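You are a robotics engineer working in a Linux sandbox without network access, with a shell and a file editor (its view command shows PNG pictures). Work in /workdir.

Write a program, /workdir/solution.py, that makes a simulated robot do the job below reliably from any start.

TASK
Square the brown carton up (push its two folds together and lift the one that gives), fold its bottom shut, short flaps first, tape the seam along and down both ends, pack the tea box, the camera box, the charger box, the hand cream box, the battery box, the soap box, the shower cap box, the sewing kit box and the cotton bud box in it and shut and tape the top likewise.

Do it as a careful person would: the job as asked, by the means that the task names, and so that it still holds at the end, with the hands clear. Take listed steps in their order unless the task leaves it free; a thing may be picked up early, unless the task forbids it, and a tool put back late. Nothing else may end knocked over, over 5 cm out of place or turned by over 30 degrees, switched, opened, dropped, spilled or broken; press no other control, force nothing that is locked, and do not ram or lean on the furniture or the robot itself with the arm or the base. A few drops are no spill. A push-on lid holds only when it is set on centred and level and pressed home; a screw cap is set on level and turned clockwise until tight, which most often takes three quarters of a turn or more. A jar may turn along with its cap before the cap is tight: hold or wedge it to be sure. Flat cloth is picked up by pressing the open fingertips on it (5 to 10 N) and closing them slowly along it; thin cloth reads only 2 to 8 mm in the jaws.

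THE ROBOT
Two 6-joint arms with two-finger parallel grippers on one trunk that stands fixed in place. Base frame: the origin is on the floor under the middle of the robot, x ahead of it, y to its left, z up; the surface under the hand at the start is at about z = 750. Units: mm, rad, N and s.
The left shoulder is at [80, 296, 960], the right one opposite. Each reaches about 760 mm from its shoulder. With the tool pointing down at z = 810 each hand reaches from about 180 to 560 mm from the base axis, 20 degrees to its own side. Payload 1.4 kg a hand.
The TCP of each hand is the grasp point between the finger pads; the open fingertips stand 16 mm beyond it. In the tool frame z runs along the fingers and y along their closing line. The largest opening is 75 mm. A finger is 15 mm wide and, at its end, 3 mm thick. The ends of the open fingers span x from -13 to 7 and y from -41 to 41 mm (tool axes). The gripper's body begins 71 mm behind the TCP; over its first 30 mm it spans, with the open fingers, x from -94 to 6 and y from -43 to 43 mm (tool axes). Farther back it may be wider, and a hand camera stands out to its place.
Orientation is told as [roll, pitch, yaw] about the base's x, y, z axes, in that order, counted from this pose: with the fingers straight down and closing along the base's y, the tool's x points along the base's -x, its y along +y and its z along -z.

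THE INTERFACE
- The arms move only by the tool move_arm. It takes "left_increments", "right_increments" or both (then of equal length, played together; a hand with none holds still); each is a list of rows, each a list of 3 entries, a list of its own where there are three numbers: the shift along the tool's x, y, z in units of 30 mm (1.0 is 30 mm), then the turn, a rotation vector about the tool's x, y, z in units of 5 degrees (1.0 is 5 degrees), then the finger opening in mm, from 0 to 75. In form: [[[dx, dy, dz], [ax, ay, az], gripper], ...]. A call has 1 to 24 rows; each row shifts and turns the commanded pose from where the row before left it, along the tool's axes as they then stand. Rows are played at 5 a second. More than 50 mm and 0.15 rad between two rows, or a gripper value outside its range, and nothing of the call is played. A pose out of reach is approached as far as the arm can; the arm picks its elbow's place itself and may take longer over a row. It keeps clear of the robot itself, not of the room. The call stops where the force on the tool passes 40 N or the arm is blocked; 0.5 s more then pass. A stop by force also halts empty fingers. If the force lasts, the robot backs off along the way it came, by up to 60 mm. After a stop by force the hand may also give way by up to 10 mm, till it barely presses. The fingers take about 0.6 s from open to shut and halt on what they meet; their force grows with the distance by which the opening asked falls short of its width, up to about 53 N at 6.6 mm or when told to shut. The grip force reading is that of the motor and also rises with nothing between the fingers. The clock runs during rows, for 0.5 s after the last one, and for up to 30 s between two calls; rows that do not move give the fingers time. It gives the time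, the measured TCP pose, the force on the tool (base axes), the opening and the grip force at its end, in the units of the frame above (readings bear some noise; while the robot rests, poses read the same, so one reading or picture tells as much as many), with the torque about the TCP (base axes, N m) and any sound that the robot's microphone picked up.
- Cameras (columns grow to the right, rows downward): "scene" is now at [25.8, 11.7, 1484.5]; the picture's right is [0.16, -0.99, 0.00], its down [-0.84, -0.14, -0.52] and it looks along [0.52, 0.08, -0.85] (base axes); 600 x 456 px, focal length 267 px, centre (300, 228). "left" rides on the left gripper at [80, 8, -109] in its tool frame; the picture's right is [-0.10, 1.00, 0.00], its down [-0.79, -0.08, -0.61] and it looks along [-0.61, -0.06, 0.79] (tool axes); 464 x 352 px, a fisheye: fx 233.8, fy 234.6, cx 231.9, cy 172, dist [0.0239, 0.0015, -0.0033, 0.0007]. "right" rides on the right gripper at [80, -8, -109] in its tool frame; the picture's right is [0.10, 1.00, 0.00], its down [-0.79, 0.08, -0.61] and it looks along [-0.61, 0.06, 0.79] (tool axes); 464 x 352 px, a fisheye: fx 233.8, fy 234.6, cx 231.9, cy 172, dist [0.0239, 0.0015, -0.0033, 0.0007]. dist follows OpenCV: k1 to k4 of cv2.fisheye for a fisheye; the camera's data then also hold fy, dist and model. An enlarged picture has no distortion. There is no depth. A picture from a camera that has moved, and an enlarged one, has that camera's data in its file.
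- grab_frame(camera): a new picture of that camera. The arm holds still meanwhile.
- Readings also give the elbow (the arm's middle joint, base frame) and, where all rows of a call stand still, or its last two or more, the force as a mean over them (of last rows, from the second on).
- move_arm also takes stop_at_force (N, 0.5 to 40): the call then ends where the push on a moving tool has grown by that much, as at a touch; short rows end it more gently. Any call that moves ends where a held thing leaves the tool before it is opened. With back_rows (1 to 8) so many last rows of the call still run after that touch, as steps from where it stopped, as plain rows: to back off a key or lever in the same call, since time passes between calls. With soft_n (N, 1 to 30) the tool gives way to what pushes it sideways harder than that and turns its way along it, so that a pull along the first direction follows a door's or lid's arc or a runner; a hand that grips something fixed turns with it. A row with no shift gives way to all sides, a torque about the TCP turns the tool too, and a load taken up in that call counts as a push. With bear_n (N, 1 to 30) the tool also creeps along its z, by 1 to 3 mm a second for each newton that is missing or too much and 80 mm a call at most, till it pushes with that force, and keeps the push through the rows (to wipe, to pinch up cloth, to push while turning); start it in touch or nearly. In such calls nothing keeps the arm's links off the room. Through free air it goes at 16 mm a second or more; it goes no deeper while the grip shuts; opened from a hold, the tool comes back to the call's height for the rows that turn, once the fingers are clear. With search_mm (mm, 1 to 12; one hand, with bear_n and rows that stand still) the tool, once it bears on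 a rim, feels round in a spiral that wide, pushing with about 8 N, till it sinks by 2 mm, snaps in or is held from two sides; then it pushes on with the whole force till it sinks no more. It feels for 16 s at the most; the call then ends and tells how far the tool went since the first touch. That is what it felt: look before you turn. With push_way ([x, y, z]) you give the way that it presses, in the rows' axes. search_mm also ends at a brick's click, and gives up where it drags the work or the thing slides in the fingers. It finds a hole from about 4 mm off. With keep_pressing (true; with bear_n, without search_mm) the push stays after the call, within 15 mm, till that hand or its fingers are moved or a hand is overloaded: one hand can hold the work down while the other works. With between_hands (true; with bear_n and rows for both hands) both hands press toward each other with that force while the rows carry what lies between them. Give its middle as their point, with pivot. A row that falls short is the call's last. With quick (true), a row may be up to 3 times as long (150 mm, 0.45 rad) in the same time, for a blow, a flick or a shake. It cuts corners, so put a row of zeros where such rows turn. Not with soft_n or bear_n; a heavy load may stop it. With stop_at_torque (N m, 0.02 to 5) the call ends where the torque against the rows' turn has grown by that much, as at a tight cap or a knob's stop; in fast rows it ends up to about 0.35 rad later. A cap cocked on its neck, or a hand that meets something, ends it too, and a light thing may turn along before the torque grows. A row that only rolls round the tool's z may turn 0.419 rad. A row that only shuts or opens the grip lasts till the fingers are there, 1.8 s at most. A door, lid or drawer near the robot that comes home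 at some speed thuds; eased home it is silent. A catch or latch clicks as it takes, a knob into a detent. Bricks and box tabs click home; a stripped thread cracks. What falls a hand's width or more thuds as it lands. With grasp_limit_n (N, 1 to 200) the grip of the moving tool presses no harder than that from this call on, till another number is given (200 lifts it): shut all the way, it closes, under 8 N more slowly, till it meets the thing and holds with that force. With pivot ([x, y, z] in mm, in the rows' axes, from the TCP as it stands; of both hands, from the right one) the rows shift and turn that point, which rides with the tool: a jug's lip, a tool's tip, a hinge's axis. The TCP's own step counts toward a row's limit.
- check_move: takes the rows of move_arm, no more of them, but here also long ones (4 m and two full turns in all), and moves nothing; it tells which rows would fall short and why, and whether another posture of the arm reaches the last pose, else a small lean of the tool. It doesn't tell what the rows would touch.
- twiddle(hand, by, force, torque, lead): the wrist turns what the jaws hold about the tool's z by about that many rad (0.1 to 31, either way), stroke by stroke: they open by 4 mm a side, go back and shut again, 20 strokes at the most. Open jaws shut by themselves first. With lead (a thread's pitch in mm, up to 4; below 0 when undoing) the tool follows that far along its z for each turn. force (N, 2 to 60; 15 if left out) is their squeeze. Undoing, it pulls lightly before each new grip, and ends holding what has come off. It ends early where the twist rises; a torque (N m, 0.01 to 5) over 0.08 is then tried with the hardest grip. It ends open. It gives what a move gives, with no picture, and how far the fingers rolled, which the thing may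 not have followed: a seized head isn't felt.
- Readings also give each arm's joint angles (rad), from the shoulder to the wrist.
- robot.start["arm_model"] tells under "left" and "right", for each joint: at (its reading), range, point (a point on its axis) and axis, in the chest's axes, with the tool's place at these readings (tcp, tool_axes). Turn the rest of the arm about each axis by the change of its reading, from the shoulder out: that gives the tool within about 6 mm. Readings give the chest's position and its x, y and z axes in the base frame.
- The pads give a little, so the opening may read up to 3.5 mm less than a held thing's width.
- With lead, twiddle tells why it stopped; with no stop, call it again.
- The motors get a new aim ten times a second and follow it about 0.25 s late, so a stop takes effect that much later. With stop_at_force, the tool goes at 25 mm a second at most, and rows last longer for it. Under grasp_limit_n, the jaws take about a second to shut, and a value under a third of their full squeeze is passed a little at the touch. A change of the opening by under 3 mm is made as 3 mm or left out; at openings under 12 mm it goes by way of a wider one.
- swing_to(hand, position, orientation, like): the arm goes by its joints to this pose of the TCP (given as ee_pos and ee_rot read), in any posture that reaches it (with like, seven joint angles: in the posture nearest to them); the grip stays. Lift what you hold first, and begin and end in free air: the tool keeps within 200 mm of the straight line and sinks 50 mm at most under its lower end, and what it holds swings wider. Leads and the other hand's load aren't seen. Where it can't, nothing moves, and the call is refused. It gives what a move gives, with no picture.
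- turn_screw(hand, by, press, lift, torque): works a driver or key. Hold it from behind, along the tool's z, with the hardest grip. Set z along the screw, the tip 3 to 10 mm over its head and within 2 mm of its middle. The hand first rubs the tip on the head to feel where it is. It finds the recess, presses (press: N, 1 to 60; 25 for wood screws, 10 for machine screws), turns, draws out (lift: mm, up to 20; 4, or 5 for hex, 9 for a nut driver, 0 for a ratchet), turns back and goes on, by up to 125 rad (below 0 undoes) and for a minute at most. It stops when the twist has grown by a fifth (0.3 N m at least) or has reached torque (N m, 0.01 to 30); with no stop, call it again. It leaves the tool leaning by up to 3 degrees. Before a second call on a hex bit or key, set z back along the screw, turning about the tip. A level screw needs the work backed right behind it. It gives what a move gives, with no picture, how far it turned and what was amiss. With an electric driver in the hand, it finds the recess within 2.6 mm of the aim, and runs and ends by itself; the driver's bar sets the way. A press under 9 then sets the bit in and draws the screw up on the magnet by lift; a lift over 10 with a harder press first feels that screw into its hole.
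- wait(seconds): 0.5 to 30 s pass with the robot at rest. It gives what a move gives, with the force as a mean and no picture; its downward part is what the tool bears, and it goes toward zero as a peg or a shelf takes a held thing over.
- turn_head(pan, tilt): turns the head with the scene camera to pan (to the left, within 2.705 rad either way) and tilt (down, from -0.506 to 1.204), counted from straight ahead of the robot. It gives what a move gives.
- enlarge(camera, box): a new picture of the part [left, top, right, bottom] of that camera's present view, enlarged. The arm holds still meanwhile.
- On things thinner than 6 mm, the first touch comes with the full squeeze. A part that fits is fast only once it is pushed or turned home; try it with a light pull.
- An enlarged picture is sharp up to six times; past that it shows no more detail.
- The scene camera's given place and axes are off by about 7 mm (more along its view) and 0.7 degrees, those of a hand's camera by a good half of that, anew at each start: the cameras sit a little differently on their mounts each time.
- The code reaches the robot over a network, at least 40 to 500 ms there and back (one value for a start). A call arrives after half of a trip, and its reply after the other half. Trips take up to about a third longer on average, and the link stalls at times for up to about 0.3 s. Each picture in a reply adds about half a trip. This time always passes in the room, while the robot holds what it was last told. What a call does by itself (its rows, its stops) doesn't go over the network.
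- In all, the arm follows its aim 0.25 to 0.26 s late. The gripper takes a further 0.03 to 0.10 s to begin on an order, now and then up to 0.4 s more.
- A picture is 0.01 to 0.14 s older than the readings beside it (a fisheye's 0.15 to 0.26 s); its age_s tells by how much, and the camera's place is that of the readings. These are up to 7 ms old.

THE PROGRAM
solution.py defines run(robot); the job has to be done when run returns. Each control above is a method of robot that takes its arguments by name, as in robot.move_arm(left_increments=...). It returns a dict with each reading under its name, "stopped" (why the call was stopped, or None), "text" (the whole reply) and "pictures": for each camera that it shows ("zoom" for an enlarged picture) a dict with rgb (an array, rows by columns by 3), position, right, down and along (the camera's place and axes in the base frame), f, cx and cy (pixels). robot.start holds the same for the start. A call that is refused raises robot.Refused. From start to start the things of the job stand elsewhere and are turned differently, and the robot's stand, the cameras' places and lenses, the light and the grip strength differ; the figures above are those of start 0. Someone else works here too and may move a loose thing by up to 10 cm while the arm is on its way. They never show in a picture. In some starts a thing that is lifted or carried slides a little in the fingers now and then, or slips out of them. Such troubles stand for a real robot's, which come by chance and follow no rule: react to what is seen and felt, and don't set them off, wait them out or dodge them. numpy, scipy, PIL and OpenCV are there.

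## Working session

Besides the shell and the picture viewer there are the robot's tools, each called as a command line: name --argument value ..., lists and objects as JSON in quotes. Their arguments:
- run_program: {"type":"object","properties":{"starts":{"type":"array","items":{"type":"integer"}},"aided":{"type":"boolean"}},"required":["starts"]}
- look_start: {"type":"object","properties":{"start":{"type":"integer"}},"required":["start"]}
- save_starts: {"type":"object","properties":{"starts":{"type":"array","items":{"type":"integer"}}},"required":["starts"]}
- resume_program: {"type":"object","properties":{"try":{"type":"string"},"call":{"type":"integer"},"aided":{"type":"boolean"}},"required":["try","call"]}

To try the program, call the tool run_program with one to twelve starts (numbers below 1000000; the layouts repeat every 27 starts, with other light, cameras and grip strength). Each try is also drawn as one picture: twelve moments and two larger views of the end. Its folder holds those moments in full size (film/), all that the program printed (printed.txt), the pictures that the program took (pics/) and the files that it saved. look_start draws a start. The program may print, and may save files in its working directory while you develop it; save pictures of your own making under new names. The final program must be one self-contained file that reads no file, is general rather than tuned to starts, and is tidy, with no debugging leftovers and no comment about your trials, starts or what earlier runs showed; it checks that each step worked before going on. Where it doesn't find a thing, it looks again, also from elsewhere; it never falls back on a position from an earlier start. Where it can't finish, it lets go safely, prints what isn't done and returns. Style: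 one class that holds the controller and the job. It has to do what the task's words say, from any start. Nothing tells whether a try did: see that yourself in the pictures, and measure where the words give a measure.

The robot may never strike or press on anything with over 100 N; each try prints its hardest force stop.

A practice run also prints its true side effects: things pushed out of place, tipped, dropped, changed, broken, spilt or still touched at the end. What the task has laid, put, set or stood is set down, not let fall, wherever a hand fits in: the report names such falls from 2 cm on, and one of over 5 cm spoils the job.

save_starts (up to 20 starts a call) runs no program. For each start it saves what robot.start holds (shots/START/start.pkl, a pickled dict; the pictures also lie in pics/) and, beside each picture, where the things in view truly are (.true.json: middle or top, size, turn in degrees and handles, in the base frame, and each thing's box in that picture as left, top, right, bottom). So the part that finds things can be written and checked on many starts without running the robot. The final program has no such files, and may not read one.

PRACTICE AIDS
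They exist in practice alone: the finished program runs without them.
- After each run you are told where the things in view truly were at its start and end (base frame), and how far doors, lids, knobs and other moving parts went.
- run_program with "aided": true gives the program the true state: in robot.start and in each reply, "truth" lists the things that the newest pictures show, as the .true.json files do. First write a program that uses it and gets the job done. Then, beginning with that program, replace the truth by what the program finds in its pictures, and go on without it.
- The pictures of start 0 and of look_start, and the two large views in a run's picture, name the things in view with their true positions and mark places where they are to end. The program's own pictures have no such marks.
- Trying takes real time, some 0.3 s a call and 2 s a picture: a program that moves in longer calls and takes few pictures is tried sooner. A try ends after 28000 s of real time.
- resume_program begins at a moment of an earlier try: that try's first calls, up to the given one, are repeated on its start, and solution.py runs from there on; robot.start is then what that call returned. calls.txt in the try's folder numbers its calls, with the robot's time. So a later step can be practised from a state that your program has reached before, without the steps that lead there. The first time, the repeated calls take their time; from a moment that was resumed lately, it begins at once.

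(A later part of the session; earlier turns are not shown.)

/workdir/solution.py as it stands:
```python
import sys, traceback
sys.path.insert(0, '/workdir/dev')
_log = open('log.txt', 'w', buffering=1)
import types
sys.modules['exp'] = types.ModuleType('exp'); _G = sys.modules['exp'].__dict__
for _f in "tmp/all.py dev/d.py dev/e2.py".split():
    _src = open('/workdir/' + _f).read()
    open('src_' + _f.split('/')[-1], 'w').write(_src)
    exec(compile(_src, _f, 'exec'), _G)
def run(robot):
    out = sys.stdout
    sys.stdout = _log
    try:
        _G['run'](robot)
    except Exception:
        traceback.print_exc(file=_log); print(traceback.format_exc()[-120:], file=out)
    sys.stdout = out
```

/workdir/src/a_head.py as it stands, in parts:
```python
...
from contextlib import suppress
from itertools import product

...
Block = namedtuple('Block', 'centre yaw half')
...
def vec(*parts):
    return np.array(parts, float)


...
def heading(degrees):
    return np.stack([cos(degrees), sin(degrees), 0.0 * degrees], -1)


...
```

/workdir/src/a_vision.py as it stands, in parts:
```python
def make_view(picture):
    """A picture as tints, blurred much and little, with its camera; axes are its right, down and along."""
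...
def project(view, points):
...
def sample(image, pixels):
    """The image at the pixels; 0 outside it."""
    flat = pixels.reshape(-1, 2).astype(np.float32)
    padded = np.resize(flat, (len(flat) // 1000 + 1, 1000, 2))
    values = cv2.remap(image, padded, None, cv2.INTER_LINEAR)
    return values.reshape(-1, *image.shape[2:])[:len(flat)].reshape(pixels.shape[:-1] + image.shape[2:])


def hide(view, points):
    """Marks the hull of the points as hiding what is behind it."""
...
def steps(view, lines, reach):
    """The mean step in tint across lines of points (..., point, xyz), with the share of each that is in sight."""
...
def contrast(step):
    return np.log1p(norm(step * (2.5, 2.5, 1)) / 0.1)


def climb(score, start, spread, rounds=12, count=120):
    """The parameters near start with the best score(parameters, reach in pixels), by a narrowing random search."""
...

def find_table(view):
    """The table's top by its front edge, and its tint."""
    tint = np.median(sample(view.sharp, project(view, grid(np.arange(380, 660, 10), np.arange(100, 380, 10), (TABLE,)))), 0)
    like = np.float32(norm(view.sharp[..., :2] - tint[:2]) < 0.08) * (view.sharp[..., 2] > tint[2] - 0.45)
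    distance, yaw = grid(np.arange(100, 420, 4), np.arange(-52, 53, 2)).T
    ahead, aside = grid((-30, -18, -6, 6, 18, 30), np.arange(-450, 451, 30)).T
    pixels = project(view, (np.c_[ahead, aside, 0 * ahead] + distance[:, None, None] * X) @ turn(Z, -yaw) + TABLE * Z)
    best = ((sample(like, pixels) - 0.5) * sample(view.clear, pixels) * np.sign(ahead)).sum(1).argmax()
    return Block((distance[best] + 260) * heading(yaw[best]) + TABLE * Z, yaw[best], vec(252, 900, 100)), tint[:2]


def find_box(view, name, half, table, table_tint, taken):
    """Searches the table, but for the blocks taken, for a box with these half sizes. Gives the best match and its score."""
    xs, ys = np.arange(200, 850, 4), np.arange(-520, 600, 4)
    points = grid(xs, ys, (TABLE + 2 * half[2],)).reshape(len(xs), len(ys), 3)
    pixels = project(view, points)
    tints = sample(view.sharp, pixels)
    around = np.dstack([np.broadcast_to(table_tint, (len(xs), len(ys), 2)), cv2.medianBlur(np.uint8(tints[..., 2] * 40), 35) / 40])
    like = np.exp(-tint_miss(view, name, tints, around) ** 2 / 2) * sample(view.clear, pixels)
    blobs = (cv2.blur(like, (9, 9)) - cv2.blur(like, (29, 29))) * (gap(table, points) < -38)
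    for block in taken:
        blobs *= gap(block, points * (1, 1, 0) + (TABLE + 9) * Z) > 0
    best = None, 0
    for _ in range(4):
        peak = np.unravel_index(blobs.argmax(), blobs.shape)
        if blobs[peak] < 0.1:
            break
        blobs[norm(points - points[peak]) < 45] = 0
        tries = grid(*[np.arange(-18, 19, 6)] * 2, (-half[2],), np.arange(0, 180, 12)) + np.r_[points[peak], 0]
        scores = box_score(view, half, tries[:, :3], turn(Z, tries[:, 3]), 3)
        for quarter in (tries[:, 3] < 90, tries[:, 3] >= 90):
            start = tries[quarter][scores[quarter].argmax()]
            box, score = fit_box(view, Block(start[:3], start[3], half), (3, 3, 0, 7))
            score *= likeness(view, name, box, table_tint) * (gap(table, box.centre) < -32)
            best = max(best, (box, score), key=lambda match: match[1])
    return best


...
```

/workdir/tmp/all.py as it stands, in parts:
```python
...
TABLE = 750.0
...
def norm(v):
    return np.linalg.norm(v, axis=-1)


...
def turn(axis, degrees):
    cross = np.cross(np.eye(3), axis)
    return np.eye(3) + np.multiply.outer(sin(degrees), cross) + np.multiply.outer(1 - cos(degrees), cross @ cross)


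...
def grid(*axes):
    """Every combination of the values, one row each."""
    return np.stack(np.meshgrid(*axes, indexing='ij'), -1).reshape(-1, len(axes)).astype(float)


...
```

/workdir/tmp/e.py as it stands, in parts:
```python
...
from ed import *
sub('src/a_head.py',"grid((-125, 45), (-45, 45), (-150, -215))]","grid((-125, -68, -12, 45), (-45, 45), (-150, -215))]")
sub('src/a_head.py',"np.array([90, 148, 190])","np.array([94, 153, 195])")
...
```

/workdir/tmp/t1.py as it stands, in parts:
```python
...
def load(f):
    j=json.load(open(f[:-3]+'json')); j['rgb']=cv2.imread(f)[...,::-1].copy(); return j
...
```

```bash
cd /workdir; sed -n '/def pinch_short_flaps/,/def fingertip/p' src/d_job.py | sed -n '8,40p'; grep -h -B2 "^--ck.* creased" runs/119*/log.txt runs/114*/log.txt | grep carton | cut -c1-110 | awk 'NR%2==0'; python3 dev/off.py 119 1006:570 1006:580 1006:587 1007:820 1007:863 1000:403
```

```text
        self.check_pinch(*HANDS)
        self.move(15, left=[pinch(LEFT, share * folds[LEFT]) for share in (0.5, 0, -0.67, 0)],
                  right=[pinch(RIGHT, share * folds[RIGHT]) for share in (1, 1, 0.5, 0)])

    # ---------------------------------------------------------------- folding

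    def crease(self, end):
        self.move(15, right=self.bent(RIGHT, end, 15, 30, 52, 25))
        self.move(right=[way(grip=40), self.withdrawn(RIGHT, 75)])
        self.rise(RIGHT)

    def crease_short_flaps(self):
        """Bends both short flaps inward, so that they stay leaning. Both hands pinch them at first."""
        self.move(left=[way(grip=40), self.withdrawn(LEFT, 70)])
        self.rise(LEFT)
        self.crease(RIGHT)
        self.see_standing((0, 22, 0, 0), (8, 10, 3, 3))
        fold = self.folds[0]
        p, R = self.on_end_flap(LEFT, fold, back=60)[:2]
        self.swing(right=[loose_way(RIGHT, p + height * Z, R, 60) for height in (35, 0)])
        self.settle(RIGHT)
        self.move(right=[self.on_end_flap(LEFT, fold), way(grip=0), self.on_end_flap(LEFT, 0)])
        self.check_pinch(RIGHT)
        self.crease(LEFT)
        self.see_standing(CREASED, (10, 10, 3, 3))

    def fingertip(self, hand, a, b, z, lean, grip=None, force=ZERO):
232 carton 476 -122 16 83 19 23 -1 0 S q=0.92 err=[ 3. -1.] 0.3 sh-1 rb22
264 carton 473 -124 18 83 19 23 0 -1 S q=0.92 err=[-1. -2.] 0.6 sh-0 lb21 rb22
635 carton 514 -133 7 90 17 8 3 -4 S q=0.88 err=[-5. -2.] 2.0 sh-2 rb90 rt7
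211 carton 462 -119 16 84 20 20 -1 -3 S q=0.90 err=[ 4. -2.] -0.3 sh0 lb21 rb20
580 carton 516 -146 8 90 14 7 0 -3 S q=0.84 err=[-0. -3.] 1.7 sh-2 rt8
315 carton 463 -130 17 86 19 21 2 -1 S q=0.89 err=[4. 2.] 0.2 sh0 lb21 rb21
770 carton 512 -138 4 90 20 7 4 -3 S q=0.85 err=[2. 3.] 0.8 sh-2 rb90 rt8
264 carton 462 -125 13 87 20 21 0 -2 S q=0.93 err=[ 3. -4.] 0.2 sh0 rb21
679 carton 512 -139 7 90 21 10 4 -4 S q=0.90 err=[-1. -5.] 2.1 sh-2 Bb90 rb90 rt7
247 carton 458 -123 12 87 20 21 2 -3 S q=0.94 err=[-3.  2.] 0.9 sh0 lb21 rb21
637 carton 515 -138 7 90 16 7 1 0 S q=0.89 err=[-4.  2.] 2.5 sh-2 Bb90 rb90 rt8
187 carton 460 -118 13 84 20 21 -1 -3 S q=0.86 err=[-3. -0.] -0.4 sh0 rb21
562 carton 511 -128 6 90 15 7 7 -3 S q=0.84 err=[-10.  -1.] 2.3 sh-2 rt7
279 carton 461 -120 16 86 20 20 0 -3 S q=0.96 err=[1. 1.] 0.3 sh0 rb21
663 carton 510 -143 6 90 18 8 3 -5 S q=0.88 err=[-4. -1.] 1.9 sh-2 Bb90 rb90 rt8
218 carton 455 -126 19 85 19 20 -1 -3 S q=0.91 err=[-4.  7.] 1.2 sh0 lb21 rb21
564 carton 514 -139 9 90 29 6 2 -5 S q=0.84 err=[-7.  8.] 2.9 sh-2 rb90 rt6
320 carton 448 -127 17 83 19 19 0 -5 S q=0.95 err=[-4. -5.] -0.1 sh0 rb21
720 carton 517 -147 8 90 20 7 3 -5 S q=0.92 err=[-6. -6.] 0.7 sh-1 Bb90 rb90 rt7
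332 carton 460 -120 15 84 19 21 -2 -2 S q=0.90 err=[ 5. -2.] 0.1 sh0 rb21
721 carton 511 -142 6 90 23 7 2 -4 S q=0.88 err=[-1. -2.] 2.3 sh-2 Bb90 rb90 rt7
240 carton 454 -126 14 86 21 19 0 -5 S q=0.96 err=[-8.  1.] -0.2 sh1 lb21 rb21
611 carton 518 -134 6 90 24 5 4 -3 S q=0.86 err=[-10.   2.] 0.8 sh-2 rb90 rt7
187 carton 472 -119 14 85 22 20 -1 -2 S q=0.96 err=[ 4. -1.] 0.1 sh0 lb21 rb21
188 carton 467 -125 15 85 20 22 0 -2 S q=0.93 err=[-4. -2.] 0.2 sh-0 rb21
518 carton 515 -139 10 90 17 8 3 -2 S q=0.88 err=[-5. -2.] 0.1 sh1 rb90 rt8
```

View /workdir/tmp/a.png

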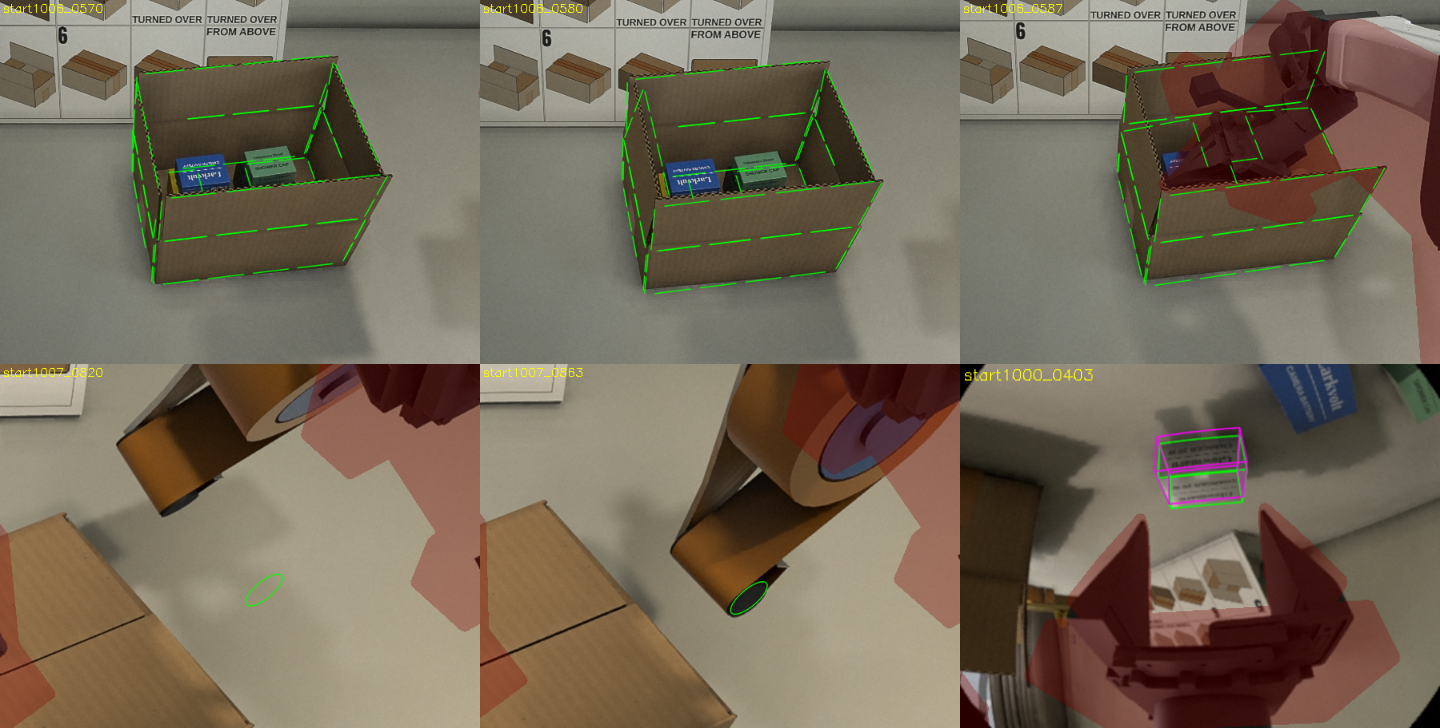

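```bash
cd /workdir && sed -n '/^def snap/,$p' src/a_wcarton.py; sed -n '/^def box_score/,/^def ground_tint/p' src/a_vision.py; grep -h " sc=" runs/119*/log.txt runs/114*/log.txt runs/113*/log.txt| awk '{for(i=1;i<=NF;i++) if($i ~ /^sc=/){s=substr($i,4); if(s<1.15) print}}' | grep -v "at=.618" | cut -c1-130
```

```text
def snap(view, lines, x, start, spread, reach):
    """Moves the parameters x so that the lines(x) come to lie on edges within reach pixels of them."""
    probes = np.eye(len(x)) * 0.1
    pixels = project(view, lines(x + np.r_[probes[:1] * 0, probes]))
    normal = unit(pixels[0, :, -1] - pixels[0, :, 0] + 1e-6)[:, ::-1] * (1, -1)
    slopes = ((pixels[1:] - pixels[0]).mean(2) * normal).sum(-1).T / 0.1 * spread
    offsets = np.arange(-reach - 1, reach + 1.1, 0.5)
    band = pixels[0][:, None] + offsets[:, None, None] * normal[:, None, None]
    profile, seen = sample(view.sharp, band).mean(2), sample(view.clear, band).min((1, 2)) > 0.99
    strength = contrast(profile[:, 4:] - profile[:, :-4]) * np.exp(-(offsets[2:-2] / reach) ** 2 / 2) * seen[:, None]
    offset, trust = offsets[2:-2][strength.argmax(1)], np.maximum(strength.max(1) - 0.2, 0)
    step = np.zeros(len(x))
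    for scale in reach, reach / 2, 1.2, 1.2:
        weight = trust / (1 + ((offset - slopes @ step) / scale) ** 2)
        step = np.linalg.lstsq(np.r_[slopes * weight[:, None], np.eye(len(x))],
                               np.r_[offset * weight, (start - x) / spread], rcond=None)[0]
    return x + step * spread


def fit_carton(view, brown, stance, start, spread):
    """The carton's parameters that match the picture, first by its brown area, then by its edges.

    Also gives how many of the picture's edges it explains, and as its quality the share of its own edges that show."""
    def cover(corners):
        mask = np.zeros(small.shape, np.uint8)
        for panel in np.clip(corners * 4, -9000, 9000).astype(np.int32):
            cv2.fillConvexPoly(mask, panel, 1, shift=4)
        return mask

    def area_score(tries, _):
        areas = [small[cover(corners) > 0].sum() for corners in project(view, carton_panels(tries, stance))]
        return areas - 3 * norm((tries - start) / spread) ** 2

    def lines(tries):
        return (segments.reshape(-1, 48) @ carton_panels(tries, stance).reshape(-1, 48, 3)).reshape(len(tries), -1, 5, 3)

    small = ((brown - 0.5) * view.clear)[::4, ::4]
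    x = climb(area_score, start, spread, 16, 150)[0]
    for reach in 12, 9, 6, 4, 3, 2:
        panels = carton_panels(x[None], stance)[0]
        segments = SEGMENTS[unhidden(view.position, SEGMENTS @ panels.reshape(48, 3), panels).all(1)]
        x = snap(view, lines, x, start, spread, reach)
    inside = cover(project(view, panels))
    around = cv2.dilate(inside, np.ones((9, 9))) - cv2.dilate(inside, np.ones((3, 3)))
    filled = (small * inside > 0).sum() > 3 * (small * inside < 0).sum() and (small * around > 0).sum() < 0.2 * around.sum()
    step, seen = steps(view, lines(x[None])[0], 1.5)
    quality = filled * (np.clip(contrast(step) / 0.6, 0, 1) * seen).sum() / (seen.sum() + 1)
    edges = cv2.Canny(np.uint8(np.clip(cv2.GaussianBlur(view.sharp[..., 2], (0, 0), 1) * 80 - 200, 0, 255)), 10, 22)
    drawn = cv2.polylines(0 * edges, project(view, lines(x[None])[0]).astype(np.int32), False, 1, 6)
    return Fit((edges * drawn * view.clear > 0).sum() * (1 + filled), quality, stance, x)


def brownness(view, table_tint):
    red, blue = np.moveaxis(view.sharp[..., :2] - table_tint, -1, 0)
    return (red > 0.1) & (red < 0.48) & (np.abs(blue + 1.35 * red) < 0.04 + 0.4 * red) | orangeness(view, table_tint)


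def orangeness(view, table_tint):
    red, blue = np.moveaxis(view.sharp[..., :2] - table_tint, -1, 0)
    return (red > 0.3) & (red - blue > 1.0)
def box_score(view, half, centre, axes, reach):
    """How well the edges of a box at these poses match the picture."""
    rows = axes.transpose(0, 2, 1)
    eye = np.einsum('nij,nj->ni', rows, view.position - centre)
    facing = ((EDGE_FACES @ eye.T).T - (np.abs(EDGE_FACES) @ half).T).max(1) / norm(eye)[:, None]
    step, seen = steps(view, centre[:, None, None] + (EDGES * half) @ rows[:, None], reach)
    weight = (facing > 0) * np.repeat(half, 4)
    return (contrast(step) * seen * weight).sum(1) / weight.sum(1)


def fit_box(view, box, spread, rounds=12):
    """The box, moved (x, y, z, yaw) to where the picture shows it, and the score of the match."""
    found, score = climb(lambda x, reach: box_score(view, box.half, x[:, :3], turn(Z, x[:, 3]), reach),
                         (*box.centre, box.yaw), spread, rounds)
    return Block(found[:3], found[3], box.half), score


def tint_miss(view, name, tints, table):
    """How far tints, against the table's there, are from a box's, in units of what is usual."""
    tint = vec(*TINTS[name])
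    usual = np.r_[[0.04 + 0.25 * norm(tint[:2])] * 2, 0.1 + 0.3 * norm(tint[:2]) + 0.15 * abs(tint[2])]
    return norm((tints - table - tint) / usual)


def likeness(view, name, box, table_tint):
    """How much a box's top has its tint, from 0 to 1."""
    top = project(view, corners(box, _ALONG, _ALONG, (1,)))
    ring = project(view, box.centre - box.half[2] * Z + 62 * heading(np.arange(0, 360, 10)))
    table = np.r_[table_tint, np.percentile(sample(view.sharp, ring)[:, 2], 70) - 0.03]
    return np.exp(-tint_miss(view, name, np.median(sample(view.sharp, top), 0), table) ** 2 / 12)


def ground_tint(view):
112 hand  r grasp c=7 pitch=66 at=[498.  54. 768.] d=[-8. 17.  2.],3 sc=0.3 true=[ -14. -320.    2.],41 tilt=0
120 soap r grasp c=7 pitch=66 at=[393. 128. 762.] d=[-27. -10.  14.],7 sc=0.6 true=[-340.  184.  754.],-9 tilt=90
76 charg l grasp c=10 pitch=42 at=[673.  70. 767.] d=[-1. -3.  2.],2 sc=0.9 true=[-0. -2.  2.],1 tilt=0
84 charg l pull c=12 pitch=56 at=[673.  70. 767.] d=[-7.  4. -6.],6 sc=0.9 true=[-6.  5. -6.],5 tilt=0
155 charg l grasp c=20 pitch=42 at=[671.  69. 767.] d=[-4. -5.  1.],2 sc=0.9 true=[-3. -4.  1.],1 tilt=0
247 charg l grasp c=28 pitch=46 at=[637.  78. 767.] d=[-8.  0. -4.],8 sc=1.0 true=[-6.  1. -4.],7 tilt=0
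491 charg l grasp c=6 pitch=52 at=[676. 209. 767.] d=[-3. -2.  2.],0 sc=1.0 true=[-4. -1.  2.],1 tilt=0
146 soap l grasp c=14 pitch=46 at=[670.  89. 762.] d=[-1.  5.  1.],0 sc=1.1 true=[-6. -1.  1.],-0 tilt=0
243 soap l grasp c=12 pitch=52 at=[673. 228. 762.] d=[-1.  5.  1.],-0 sc=1.1 true=[3. 4. 1.],0 tilt=0
601 soap l grasp c=12 pitch=52 at=[677. 257. 762.] d=[-2.  6.  1.],1 sc=1.1 true=[3. 5. 1.],1 tilt=0
417 charg l grasp c=1 pitch=89 at=[583. 391. 767.] d=[4. 3. 4.],-2 sc=1.1 true=[-4.  6.  4.],-2 tilt=0
417 soap l grasp c=12 pitch=72 at=[408. 245. 762.] d=[-1.  3. -4.],-2 sc=1.0 true=[-5.  0. -4.],-2 tilt=0
77 charg l grasp c=10 pitch=42 at=[671.  67. 767.] d=[-3. -0.  2.],1 sc=1.0 true=[-4. -2.  2.],1 tilt=0
```

```bash
cd /workdir && cat > tmp/ed1.py <<'E'
from dev.ed import *
import re
f='src/a_vision.py'; s=open(f).read()
a=s.index("    best = ((sample(like, pixels) - 0.5)"); b=s.index("def find_box(")
s=s[:a]+'''    best = (sample(like, pixels) * np.sign(ahead)).sum(1).argmax()
    shifts = np.arange(-400, 401, 8)
    strips = grid(distance[best] + vec(15, 30, 45), np.arange(-600, 601, 8), (TABLE,)) + shifts[:, None, None] * Y
    shift = shifts[sample(like, project(view, strips @ turn(Z, -yaw[best]))).sum(1).argmax()]
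    x = climb(edge_score, (distance[best], shift, yaw[best]), (4, 10, 1))[0]
    return Block(turn(Z, x[2]) @ vec(x[0] + 256, x[1], TABLE), x[2], vec(252, 600, 100)), tint[:2]


'''+s[b:]
s=s.replace('''    """The table's top by its front edge, and its tint."""
''','''    """The table's top, as far as it is free, by its front and side edges, and its tint."""
    def edge_score(x, reach):
        edges = np.r_[grid((0,), np.linspace(-590, 590, 60), (TABLE,)), grid((-600, 600), range(10, 300, 10), (TABLE,))[:, [1, 0, 2]]]
        step, seen = steps(view, ((edges + x[:, None] * (1, 1, 0)) @ turn(Z, -x[:, 2])).reshape(len(x), -1, 10, 3), reach)
        return (contrast(step) * seen).sum(1)

''').replace("like = np.float32(norm(view.sharp[..., :2] - tint[:2]) < 0.08) * (view.sharp[..., 2] > tint[2] - 0.45)","like = (np.float32(norm(view.sharp[..., :2] - tint[:2]) < 0.08) * (view.sharp[..., 2] > tint[2] - 0.45) - 0.5) * view.clear")
open(f,'w').write(s)
E
python3 -m tmp.ed1; cat > tmp/t3.py <<'E'
from tmp.t1 import *
for d in sorted(glob.glob('runs/11[1349]_*')):
    f=sorted(glob.glob(f'{d}/pics/*scene.png'))[1]; j=load(f); v=make_view(j)
    for s in 1,-1: hide(v,np.array([(315,300*s,1025),(315,380*s,1025),(250,280*s,1140),(250,480*s,1250),(60,270*s,960),(60,480*s,1100),(400,300*s,1150)],float))
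    t,tint=find_table(v); print(d,int(d.split('start')[1])%27,(t.centre@turn(Z,t.yaw)+(-256,600,0))[:2],round(t.yaw,1))
E
python3 -m tmp.t3 | sort -k2 -n; cat dev/drystub.py | head -60
```

```text
GUN={0:(457,-390,3),1:(395,-482,2),2:(495,-535,19),3:(423,-468,-17),5:(425,-492,5),6:(472,-444,9),7:(377,-342,-19)}.get(S,(FLAT[0]-40,FLAT[1]-400,0))
_sg=D.see_gun
def sg(s,side):
    g=s.gun or (vec(*GUN[:2],780)+48*heading(GUN[2]),GUN[2]); G['find_gun']=lambda v:(*g,1); _sg(s,side)
D.see_gun=sg; D.holds_gun=lambda s:True
_fc=G['fit_carton']
def fc2(v,b,st,x,sp):
    f=_fc(v,b,st,x,sp); x=f.x
    if st==(True,False) and 20<x[4]<60: x[4]=72; x[1]+=20
    return f
G['fit_carton']=fc2

_sf=D.set_frame; _sc=D.see_carton
def sc(s,g,sp,*sts):
    D.dlying=len(sts)>1; _sc(s,g,sp,*sts); st=(s.lying,s.upright); o=s.origin+(85*cos(s.shear)*s.u if st[0] else 0); s.model=[vec(*o[:2],TABLE,s.yaw,s.shear,*s.folds),st]
D.see_carton=sc
def wrapm(name,before=None,after=None):
    f=getattr(D,name,None)
    def g(s,*a,**k):
        if before: before(s,*a,**k)
        r=f(s,*a,**k)
        if after: after(s,*a,**k)
        return r
    if f: setattr(D,name,g)
def none(s,*a,**k): s.model=None
for n in('square_up','stand_up','lay_down','drag','carry'): wrapm(n,none)
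def nt(s,tag):
    F={'splayed':{5:-38,6:-38},'right':{6:90},'left':{5:90},'back 43':{8:37},'back 76':{8:76},'back flat':{8:90},'front':{7:45}}.get(tag,{})
    for i,v in F.items() if s.model else (): s.model[0][i]=v
D.note_=nt
def shut(s,*a): s.model[0][5:]=90
wrapm('take_gun',shut)
G['orangeness']=lambda v,t:v.clear>-1; D.report_tape=lambda *a:None
G['find_roller']=lambda *a:(ROLLER,1)
def lt(s,*p): s.move(8,right=list(p)); return ['rip']
D.roll=ltTraceback (most recent call last):
  File "<frozen runpy>", line 203, in _run_module_as_main
  File "<frozen runpy>", line 88, in _run_code
  File "/workdir/tmp/t3.py", line 5, in <module>
    t,tint=find_table(v); print(d,int(d.split('start')[1])%27,(t.centre@turn(Z,t.yaw)+(-256,600,0))[:2],round(t.yaw,1))
           ~~~~~~~~~~^^^
  File "tmp/all.py", line 337, in find_table
    x = climb(edge_score, (distance[best], shift, yaw[best]), (4, 10, 1))[0]
        ~~~~~^^^^^^^^^^^^^^^^^^^^^^^^^^^^^^^^^^^^^^^^^^^^^^^^^^^^^^^^^^^^
  File "tmp/all.py", line 271, in climb
    scores = score(best + moves, 3.0 if i < rounds // 3 else 1.3)
  File "tmp/all.py", line 325, in edge_score
    step, seen = steps(view, ((edges + x[:, None] * (1, 1, 0)) @ turn(Z, -x[:, 2])).reshape(len(x), -1, 10, 3), reach)
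                             ~~~~~~~~~~~~~~~~~~~~~~~~~~~~~~~~~~~~~~~~~~~~~~~~~~~~~~~~~~~~~~^^^^^^^^^^^^^^^^^^^
ValueError: cannot reshape array of size 42834 into shape (121,newaxis,10,3)
```

```bash
cd /workdir && cat > tmp/ed1.py <<'E'
from dev.ed import *
f='src/a_vision.py'; s=open(f).read()
a=s.index("        edges = np.r_[grid((0,), np.linspace(-590"); b=s.index("        return (contrast(step) * seen).sum(1)\n\n    tint")
s=s[:a]+'''        front, sides = grid((0,), range(-590, 600, 20), (TABLE,)), grid(range(10, 301, 10), (600,), (TABLE,))
        edges = (np.r_[front, sides, sides * (1, -1, 1)] + x[:, None] * (1, 1, 0)) @ turn(Z, -x[:, 2])
        step, seen = steps(view, edges.reshape(len(x), -1, 10, 3), reach)
'''+s[b:]
open(f,'w').write(s)
E
python3 -m tmp.ed1; python3 -m tmp.t3 | sort -k2 -n; cat dry.py | head -70
```

```text
runs/111_start0 0 [237.9 342.5] -0.7
runs/113_start0 0 [238.  342.1] -0.7
runs/114_start0 0 [237.9 342.5] -0.7
runs/111_start1 1 [277.3 363.5] -0.8
runs/119_start1000 1 [287.6 347.9] 0.1
runs/119_start1001 2 [335.6 444. ] -0.6
runs/113_start3 3 [ 281.7 1009.4] -1.1
runs/119_start1002 3 [271.7 994. ] 0.5
runs/119_start1003 4 [140.7 650.4] -45.7
runs/113_start5 5 [323.9 463.7] -0.2
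runs/114_start5 5 [323.7 463.5] -0.1
runs/114_start6 6 [330.9 436. ] -0.3
runs/111_start7 7 [185.2 389.7] -0.5
runs/113_start7 7 [184.9 392.8] -0.3
runs/114_start7 7 [184.9 392.8] -0.3
runs/119_start1006 7 [185.6 379.4] -0.6
runs/113_start8 8 [281.1 930.6] -1.6
runs/119_start1007 8 [284.1 847.6] -1.5
runs/113_start9 9 [237.3 389.8] 0.2
runs/114_start9 9 [237.4 389.8] 0.2
runs/114_start10 10 [330.6 795.3] -0.3
runs/119_start1009 10 [333.4 859.5] -0.2
runs/113_start11 11 [232.9 429.3] 0.6
runs/114_start11 11 [232.9 428.2] 0.5
runs/119_start1011 12 [ 237.4 1011.4] -0.6
runs/114_start13 13 [ 329.4 1013.7] 0.4
"""kinematic dry run of the loader's files (no physics): finds unreachable poses"""
import sys,os,re,pickle,json,glob,types,numpy as np
sys.path.insert(0,'/workdir/dev'); os.makedirs('/workdir/tmp/dry',exist_ok=True); os.chdir('/workdir/tmp/dry')
sys.modules['exp']=types.ModuleType('exp'); G=sys.modules['exp'].__dict__
os.system('cd /workdir; cat src/*.py > tmp/all.py')
for f in re.search(r'in "(.*)"\.split',open('/workdir/solution.py').read()).group(1).split(): exec(compile(open('/workdir/'+f).read(),f,'exec'),G)
from exp import *
S=int(sys.argv[1]) if len(sys.argv)>1 else 1; G['DRY']=True
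T={t['name']:t for f in glob.glob(f'/workdir/shots/{S}/pics/*.true.json') for t in json.load(open(f))['things']}
FLAT=[(375,-38,12),(470,-60,0),(500,-131,7),(456,-123,-12),(325,-192,-43),(520,-110,0),(481,-19,15),(377,15,-3),(442,-74,-10),(420,-10,0),(524,-111,-17),(410,-70,4),(389,-138,-5),(466,-101,4)][S]
class R:
    start=pickle.load(open(f'/workdir/shots/{S}/start.pkl','rb'))
    def __getattr__(s,n): return lambda **k: dict(s.start,stopped=None,text='',truth=[],pictures=dict(s.start['pictures'],zoom=s.start['pictures']['scene']))
D=Dev; rp=D.read_pose; D.read_pose=lambda s,h: s.sent[h] if hasattr(s,'sent') else rp(s,h)
ps=D.pose; D.pose=lambda s,h: s.want[h][:2] if hasattr(s,'want') else ps(s,h)
D.show=D.ang=D.ang2=D.ck=D.settle=D.retrim=D.where=D.note_=D.report_roller=D.report_packed=D.touch=D.troller=D.calibrate=D.report=D.report_carton=D.report_gun=D.brief=D.check_pinch=lambda *a,**k:None
D.holds=D.pinches=lambda *a:True
D.find_boxes=lambda s,*names:s.boxes.update({n:s.boxes.get(n) or Block(vec(*T[n+' box']['centre']),T[n+' box']['yaw'],vec(*BOXES[n])/2) for n in names if n+' box' in T})
G['fit_box']=lambda v,b,*a:(b._replace(centre=v.position+(b.centre-v.position)/RANGE),2)
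def lk(s,c):
    v=make_view(R.start['pictures'][c])
    if c=='scene': return v
    p,Q=s.pose(c); return v._replace(position=p+Q@[80,0,-109])
D.look=lk; D.zoom=lambda s,*a:s.look('scene')
D.sightings=lambda s,v:{}
def fc(v,b,st,x,sp):
    x=x.copy()
    if st==(True,False) and x[4]<5 and not hasattr(D,'moved'): x[:2]=vec(*FLAT[:2])+85*heading(FLAT[2]-90)[:2]; x[3]=FLAT[2]
    return Fit(1+(st[0]==getattr(D,'dlying',0)),1,st,x)
G['fit_carton']=fc
pu=D.pull
def pull(s,g):
    pu(s,g); b=s.boxes[g.name]; o=(b.centre-arm_base(g.hand))*(1,1,0); s.boxes[g.name]=b._replace(centre=b.centre-unit(o)*np.clip(norm(o)-650,35,70))
D.pull=pull
D.report=lambda s,g,*a:print(f"{g.name[:3]}:{g.hand[0]}{'' if g.width else 'P'}{g.cost:.0f}",end=' ')
if os.path.exists('/workdir/dev/drystub.py'): exec(open('/workdir/dev/drystub.py').read())
pl=D.play; seen=set()
def say(*a):
    if a[:3] not in seen: seen.add(a[:3]); print(' ',*a)
def caller():
    f=sys._getframe(2)
    while f.f_code.co_name in('move','swing','loose_way','g','park','rise','<dictcomp>','<listcomp>'): f=f.f_back
    return f.f_code.co_name,f.f_lineno
def play(s,rows,*a,**k):
    for h in rows:
        q=np.array([r[0] for r in rows[h]]); p,R=forward(h,q); m=inverse(h,p,R)[1]; c=p+R@[88,0,-118]
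        if m.min()<.02: say('tight',*caller(),h,round(m.min(),2),p[m.argmin()].round(),np.degrees(q[m.argmin()]).round())
        b=(c[:,0]<182)&(c[:,2]<900)
        if b.any(): say('body',*caller(),h,c[b][0].round())
        f=sys._getframe(1); names=[]
        while f: names.append(f.f_code.co_name); f=f.f_back
        if getattr(s,'model',None) is not None:
            import geo
            P=carton_panels(s.model[0][None],s.model[1])[0]; hp=geo.hand_points(rows[h][-1][1]); worst=(99,)
            sw=-SIDE[h]*np.degrees(q[:,0]); e=arm_base(h)+heading(sw)*(20+UPPER*np.sin(q[:,1:2]))+Z*UPPER*np.cos(q[:,1:2]); fo=q[:,1:2]+q[:,2:3]-CRANK; w=e+FORE*(heading(sw)*np.sin(fo)+Z*np.cos(fo))
            parts={n:p[:,None]+v[::3]@R.transpose(0,2,1) for n,v in hp.items() if 'swing' in names or n not in('tip','finger')}; parts['wrist']=np.stack([w+t*(p-R@vec(44,0,166)-w) for t in(0,.5,1)],1)
            if s.load[h][0] and 'swing' in names: parts['gun']=p[:,None]+(np.r_[grid(range(-108,20,16),(-12,12),(-16,16)),grid((140,187,200),(10,33,45),(-25,25)),np.concatenate([vec(82,-25,z)+55*heading(np.arange(0,360,30)) for z in(-25,28)])]*np.r_[[np.sign(s.load[h][1][0])]*2,1])@R.transpose(0,2,1)
            parts['fore']=np.stack([e+t*(w-e) for t in np.linspace(0,1,9)],1)
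            for n,v in parts.items():
                for i,pan in enumerate(P):
                    d=geo.dist(v.reshape(-1,3),(pan[0],pan[1]-pan[0],pan[3]-pan[0]))-35*(n in('fore','wrist'))
                    worst=min(worst,(round(d),n,'lrfb'[i//3]+('wall','flap','end')[i%3]))
            if worst[0]<(14 if 'swing' in names else 5): say('near',*caller(),h,*worst)
    return pl(s,rows,*a,**k)
D.play=play
wr=within_reach
def wr2(h,P,R,*a,**k):
    Q=wr(h,P,R,*a,**k); d=np.degrees(rotvec(R.T@Q))
    if np.linalg.norm(d)>13: say('lean',*caller(),h,d.round())
    return Q
```

```bash
cd /workdir && cat > tmp/ed1.py <<'E'
f='src/a_vision.py'; s=open(f).read()
a=s.index("    shifts = np.arange(-400, 401, 8)"); b=s.index("    return Block(turn(Z, x[2])")
s=s[:a]+'''    x = climb(edge_score, (distance[best], 0, yaw[best]), (4, 0.01, 1))[0]
    tries = x + np.outer(np.arange(-300, 301, 3), Y)
    x = tries[edge_score(tries, 1.5).argmax()]
'''+s[b:]
open(f,'w').write(s)
E
python3 -m tmp.ed1; python3 -m tmp.t3 | sort -k2 -n | cut -c6- | paste - -
```

```text
111_start0 0 [238.2 780. ] -0.9	113_start0 0 [238.3 783. ] -0.9
114_start0 0 [238.2 780. ] -0.9	111_start1 1 [283.6 855. ] 0.1
119_start1000 1 [287.5 846. ] 0.1	119_start1001 2 [336.1 444. ] -0.7
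113_start3 3 [278.5 780. ] 0.0	119_start1002 3 [271. 771.] 0.1
119_start1003 4 [142.1 648. ] -45.4	113_start5 5 [323.8 786. ] -0.2
114_start5 5 [323.9 789. ] -0.3	114_start6 6 [324.8 768. ] 0.9
111_start7 7 [184.8 837. ] -0.2	113_start7 7 [185.1 837. ] -0.2
114_start7 7 [185.1 837. ] -0.2	119_start1006 7 [185.1 834. ] -0.4
113_start8 8 [280.3 831. ] -1.8	119_start1007 8 [291.2 306. ] 0.3
113_start9 9 [237.2 885. ] 0.3	114_start9 9 [237.1 885. ] 0.3
114_start10 10 [331.4 786. ] 0.2	119_start1009 10 [333.5 432. ] -0.1
113_start11 11 [234.3 831. ] 1.2	114_start11 11 [232.5 837. ] 0.4
119_start1011 12 [245.5 753. ] 0.9	114_start13 13 [326.5 771. ] -0.1
```

```bash
cd /workdir && cat > tmp/ed1.py <<'E'
from dev.ed import *
f='src/a_vision.py'; s=open(f).read()
a=s.index("def find_table"); b=s.index("def find_box(")
s=s[:a]+'''def edge_score(view, lines, poses, reach):
    """How well lines on the table, shifted and turned by each of the poses (x, y, yaw), match edges in the picture."""
    step, seen = steps(view, (lines + poses[:, None, None] * (1, 1, 0)) @ turn(Z, -poses[:, 2])[:, None], reach)
    return (contrast(step) * seen).sum(1)


def find_table(view):
    """The free part of the table's top by its front edge, and its tint."""
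    tint = np.median(sample(view.sharp, project(view, grid(range(480, 700, 10), range(50, 330, 10), (TABLE,)))), 0)
    like = np.float32(norm(view.sharp[..., :2] - tint[:2]) < 0.08) * (view.sharp[..., 2] > tint[2] - 0.45)
    distance, yaw = grid(range(100, 420, 4), range(-52, 53, 2)).T
    ahead, aside = grid((-30, -18, -6, 6, 18, 30), range(-450, 451, 30)).T
    pixels = project(view, (np.c_[ahead, aside, 0 * ahead] + distance[:, None, None] * X) @ turn(Z, -yaw) + TABLE * Z)
    best = (sample((like - 0.5) * view.clear, pixels) * np.sign(ahead)).sum(1).argmax()
    front = grid((0,), range(-490, 500, 20), (TABLE,)).reshape(-1, 10, 3)
    distance, _, yaw = climb(partial(edge_score, view, front), (distance[best], 0, yaw[best]), (4, 0.01, 1))[0]
    return Block((distance + 256) * heading(yaw) + TABLE * Z, yaw, vec(252, 900, 100)), tint[:2]


def find_table_ends(view, table, near):
    """The table bounded by its ends, given a point near its middle."""
    ends = np.array([grid(range(10, 200, 10), (end,), (TABLE,)) for end in (-600, 600)])
    poses = grid((norm(table.centre[:2]) - 256,), near @ heading(table.yaw + 90) + np.arange(-75, 76, 3), (table.yaw,))
    shift = poses[edge_score(view, ends, poses, 1.5).argmax(), 1]
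    return Block(table.centre + shift * heading(table.yaw + 90), table.yaw, vec(252, 600, 100))


'''+s[b:]
open(f,'w').write(s)
sub('src/a_head.py','from itertools','from functools import partial\nfrom itertools')
E
python3 -m tmp.ed1; cat > tmp/t3.py <<'E'
from tmp.t1 import *
FLAT=[(375,-38,12),(470,-60,0),(500,-131,7),(456,-123,-12),(325,-192,-43),(520,-110,0),(481,-19,15),(377,15,-3),(442,-74,-10),(420,-10,0),(524,-111,-17),(410,-70,4),(389,-138,-5),(466,-101,4)]
for d in sorted(glob.glob('runs/11[49]_*')+glob.glob('runs/113*[38]')):
    f=sorted(glob.glob(f'{d}/pics/*scene.png'))[1]; j=load(f); v=make_view(j); L=int(d.split('start')[1])%27
    for s in 1,-1: hide(v,np.array([(315,300*s,1025),(315,380*s,1025),(250,280*s,1140),(250,480*s,1250),(60,270*s,960),(60,480*s,1100),(400,300*s,1150)],float))
    t,tint=find_table(v); t=find_table_ends(v,t,vec(*FLAT[L][:2],750)-30*heading(t.yaw+90)); print(d,L,(t.centre@turn(Z,t.yaw)+(-256,600,0))[:2],round(t.yaw,1),(tint-np.median(sample(v.sharp, project(v, grid(np.arange(380, 660, 10), np.arange(100, 380, 10), (TABLE,)))), 0)[:2])*100)
E
python3 -m tmp.t3 | sort -k2 -n | cut -c6- | paste - -
```

```text
114_start0 0 [238.1 462.8] -0.9 [-0.1  0.1]	119_start1000 1 [287.5 443.4] 0.1 [-0.1 -0. ]
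119_start1001 2 [336.1 442.7] -0.8 [-0.2  0.7]	113_start3 3 [282.  379.9] -1.0 [ 0.2 -0.3]
119_start1002 3 [270.8 437. ] 0.1 [ 0.4 -0.3]	119_start1003 4 [140.3 654.3] -45.8 [-1.1  3.3]
114_start5 5 [323.9 430. ] -0.3 [-0.1  0.2]	114_start6 6 [330.8 478.1] -0.2 [ 0.1 -0.3]
114_start7 7 [185.1 511.4] -0.2 [-0.   0.4]	119_start1006 7 [185.1 512.8] -0.4 [ 0.1 -0.2]
113_start8 8 [286.3 431. ] -0.5 [-0.1  0.3]	119_start1007 8 [291.3 418.9] 0.3 [-0.   0.3]
114_start9 9 [237.  482.6] 0.3 [-0.  -0.9]	114_start10 10 [331.4 382.5] 0.2 [0.  0.1]
119_start1009 10 [333.5 433. ] -0.1 [-0.1  0.3]	114_start11 11 [232.7 421.7] 0.5 [ 0.1 -0.9]
119_start1011 12 [246.1 355.9] 1.1 [ 0.2 -0.4]	114_start13 13 [326.5 439.7] -0.1 [-0.4  0.4]
```

```bash
cd /workdir && cat > tmp/ed1.py <<'E'
from dev.ed import *
f='src/a_vision.py'
sub(f,"    return (contrast(step) * seen).sum(1)\n\n\ndef find_table","    return (np.minimum(contrast(step), 0.5) * seen).sum(1)\n\n\ndef find_table")
sub(f,"ends = np.array([grid(range(10, 200, 10), (end,), (TABLE,)) for end in (-600, 600)])","ends = np.reshape([grid(range(5, 700, 10), (end,), (TABLE,)) for end in (-600, 600)], (-1, 10, 3))")
E
python3 -m tmp.ed1;python3 -m tmp.t3 | sort -k2 -n | cut -c6- | cut -d] -f1 | paste - - -
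```

```text
114_start0 0 [237.9 590. 	119_start1000 1 [285.8 511.5	119_start1001 2 [340.8 441.9
113_start3 3 [284.7 473.2	119_start1002 3 [277.9 433.4	119_start1003 4 [149.1 712.1
114_start5 5 [328.9 440. 	114_start6 6 [325.4 582.1	114_start7 7 [186.9 617.2
119_start1006 7 [186. 603.	113_start8 8 [271.9 492.7	119_start1007 8 [293.8 451. 
114_start9 9 [233.9 566.3	114_start10 10 [342.9 478.9	119_start1009 10 [340.3 438.6
114_start11 11 [234.5 505.2	119_start1011 12 [242.  433.8	114_start13 13 [329.4 444.4
```

```bash
cd /workdir && cat > tmp/ed1.py <<'E'
from dev.ed import *
f='src/a_vision.py'; s=open(f).read()
a=s.index("def edge_score"); b=s.index("def find_box(")
s=s[:a]+'''def find_table(view):
    """The free part of the table's top by its front edge, and its tint."""
    def edge_score(poses, reach):
        edge = (grid((0,), range(-598, 600, 4), (TABLE,)) + poses[:, None] * (1, 1, 0)) @ turn(Z, -poses[:, 2])
        step, seen = steps(view, edge.reshape(len(poses), -1, 5, 3), reach)
        return ((np.minimum(contrast(step), 1.2) - 0.6) * seen).sum(1)

    tint = np.median(sample(view.sharp, project(view, grid(range(480, 700, 10), range(50, 330, 10), (TABLE,)))), 0)
    like = np.float32(norm(view.sharp[..., :2] - tint[:2]) < 0.08) * (view.sharp[..., 2] > tint[2] - 0.45)
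    distance, yaw = grid(range(100, 420, 4), range(-52, 53, 2)).T
    ahead, aside = grid((-30, -18, -6, 6, 18, 30), range(-450, 451, 30)).T
    pixels = project(view, (np.c_[ahead, aside, 0 * ahead] + distance[:, None, None] * X) @ turn(Z, -yaw) + TABLE * Z)
    best = (sample((like - 0.5) * view.clear, pixels) * np.sign(ahead)).sum(1).argmax()
    poses = grid(distance[best] + np.arange(-12, 13, 3), range(-300, 301, 50), yaw[best] + np.arange(-3, 3.1, 0.4))
    distance, shift, yaw = climb(edge_score, poses[edge_score(poses, 1.5).argmax()], (1, 30, 0.1))[0]
    return Block(turn(Z, yaw) @ vec(distance + 256, shift, TABLE), yaw, vec(252, 600, 100)), tint[:2]


'''+s[b:]
open(f,'w').write(s)
sub('src/a_head.py','from functools import partial\n','')
E
python3 -m tmp.ed1; sed -i 's/t=find_table_ends([^;]*; //' tmp/t3.py; python3 -m tmp.t3 | sort -k2 -n | cut -c6- | cut -d[ -f1,2 | paste - - -
```

```text
114_start0 0 [236.1 432.2] -0.8 	119_start1000 1 [289.9 637.3] 0.1 	119_start1001 2 [345.  503.6] -0.8 
113_start3 3 [281.8 446.4] -1.1 	119_start1002 3 [274.7 503.5] -0.7 	119_start1003 4 [138.2 669.3] -45.9 
114_start5 5 [331.4 510.9] -0.3 	114_start6 6 [327.4 517.6] -0.4 	114_start7 7 [185.6 401.7] -0.1 
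119_start1006 7 [186.5 420.9] -0.2 	113_start8 8 [278.7 896.6] -1.9 	119_start1007 8 [287.2 466.2] -0.9 
114_start9 9 [237.7 406.6] 0.5 	114_start10 10 [335.4 449.1] -0.8 	119_start1009 10 [338.5 456.4] -1.0 
114_start11 11 [239.8 404.5] 0.8 	119_start1011 12 [242.8 429.6] 0.0 	114_start13 13 [326.6 522.8] -0.1 
```

```bash
cd /workdir && cat > tmp/t4.py <<'E'
from tmp.t1 import *
def heads():
  for d in sorted(glob.glob('runs/11[49]_*')+glob.glob('runs/113*[38]')):
    f=sorted(glob.glob(d+'/ck_*.pkl')); L=int(d.split('start')[1])%27
    if f: yield L,d,pickle.load(open(f[0],'rb'))['head']
TL={0:578,1:506,2:437,3:437,5:461,6:570,7:605,8:461,9:555,10:434,11:510,12:452,13:440}
if __name__=='__main__':
  ims=[]
  for L,d,v in sorted(heads(),key=lambda a:a[0]):
    t,tint=find_table(v); e=(t.centre@turn(Z,t.yaw)+(-256,600,0))[:2]; print(L,round(e[1]-TL[L]),end=' | ')
    xs=np.arange(e[0]+200,e[0]-100,-2.)[:150]; ys=np.arange(850,250,-2.)
    P=np.stack([*np.meshgrid(xs,ys,indexing='ij'),np.full((len(xs),len(ys)),750.)],-1); px=project(v,P)
    s=sample(v.sharp,px); im=np.dstack([128+(s[...,0]-tint[0])*300,128+(s[...,2]-np.median(s[...,2]))*100,128+(s[...,1]-tint[1])*300])*(.5+.5*sample(v.clear,px))[...,None]
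    ims.append(np.clip(im,0,255).astype(np.uint8))
  ims+=[ims[0]*0]*(-len(ims)%5)
  cv2.imwrite('tmp/a.png',np.vstack([np.hstack(ims[i:i+5]) for i in range(0,len(ims),5)])[...,::-1])
E
python3 -m tmp.t4
```

```text
0 -6 | 1 13 | 2 15 | 3 33 | 3 26 | 5 15 | 6 26 | 7 -15 | 7 -32 | 8 19 | 8 10 | 9 1 | 10 54 | 10 170 | 11 7 | 12 18 | 13 6 | 
```

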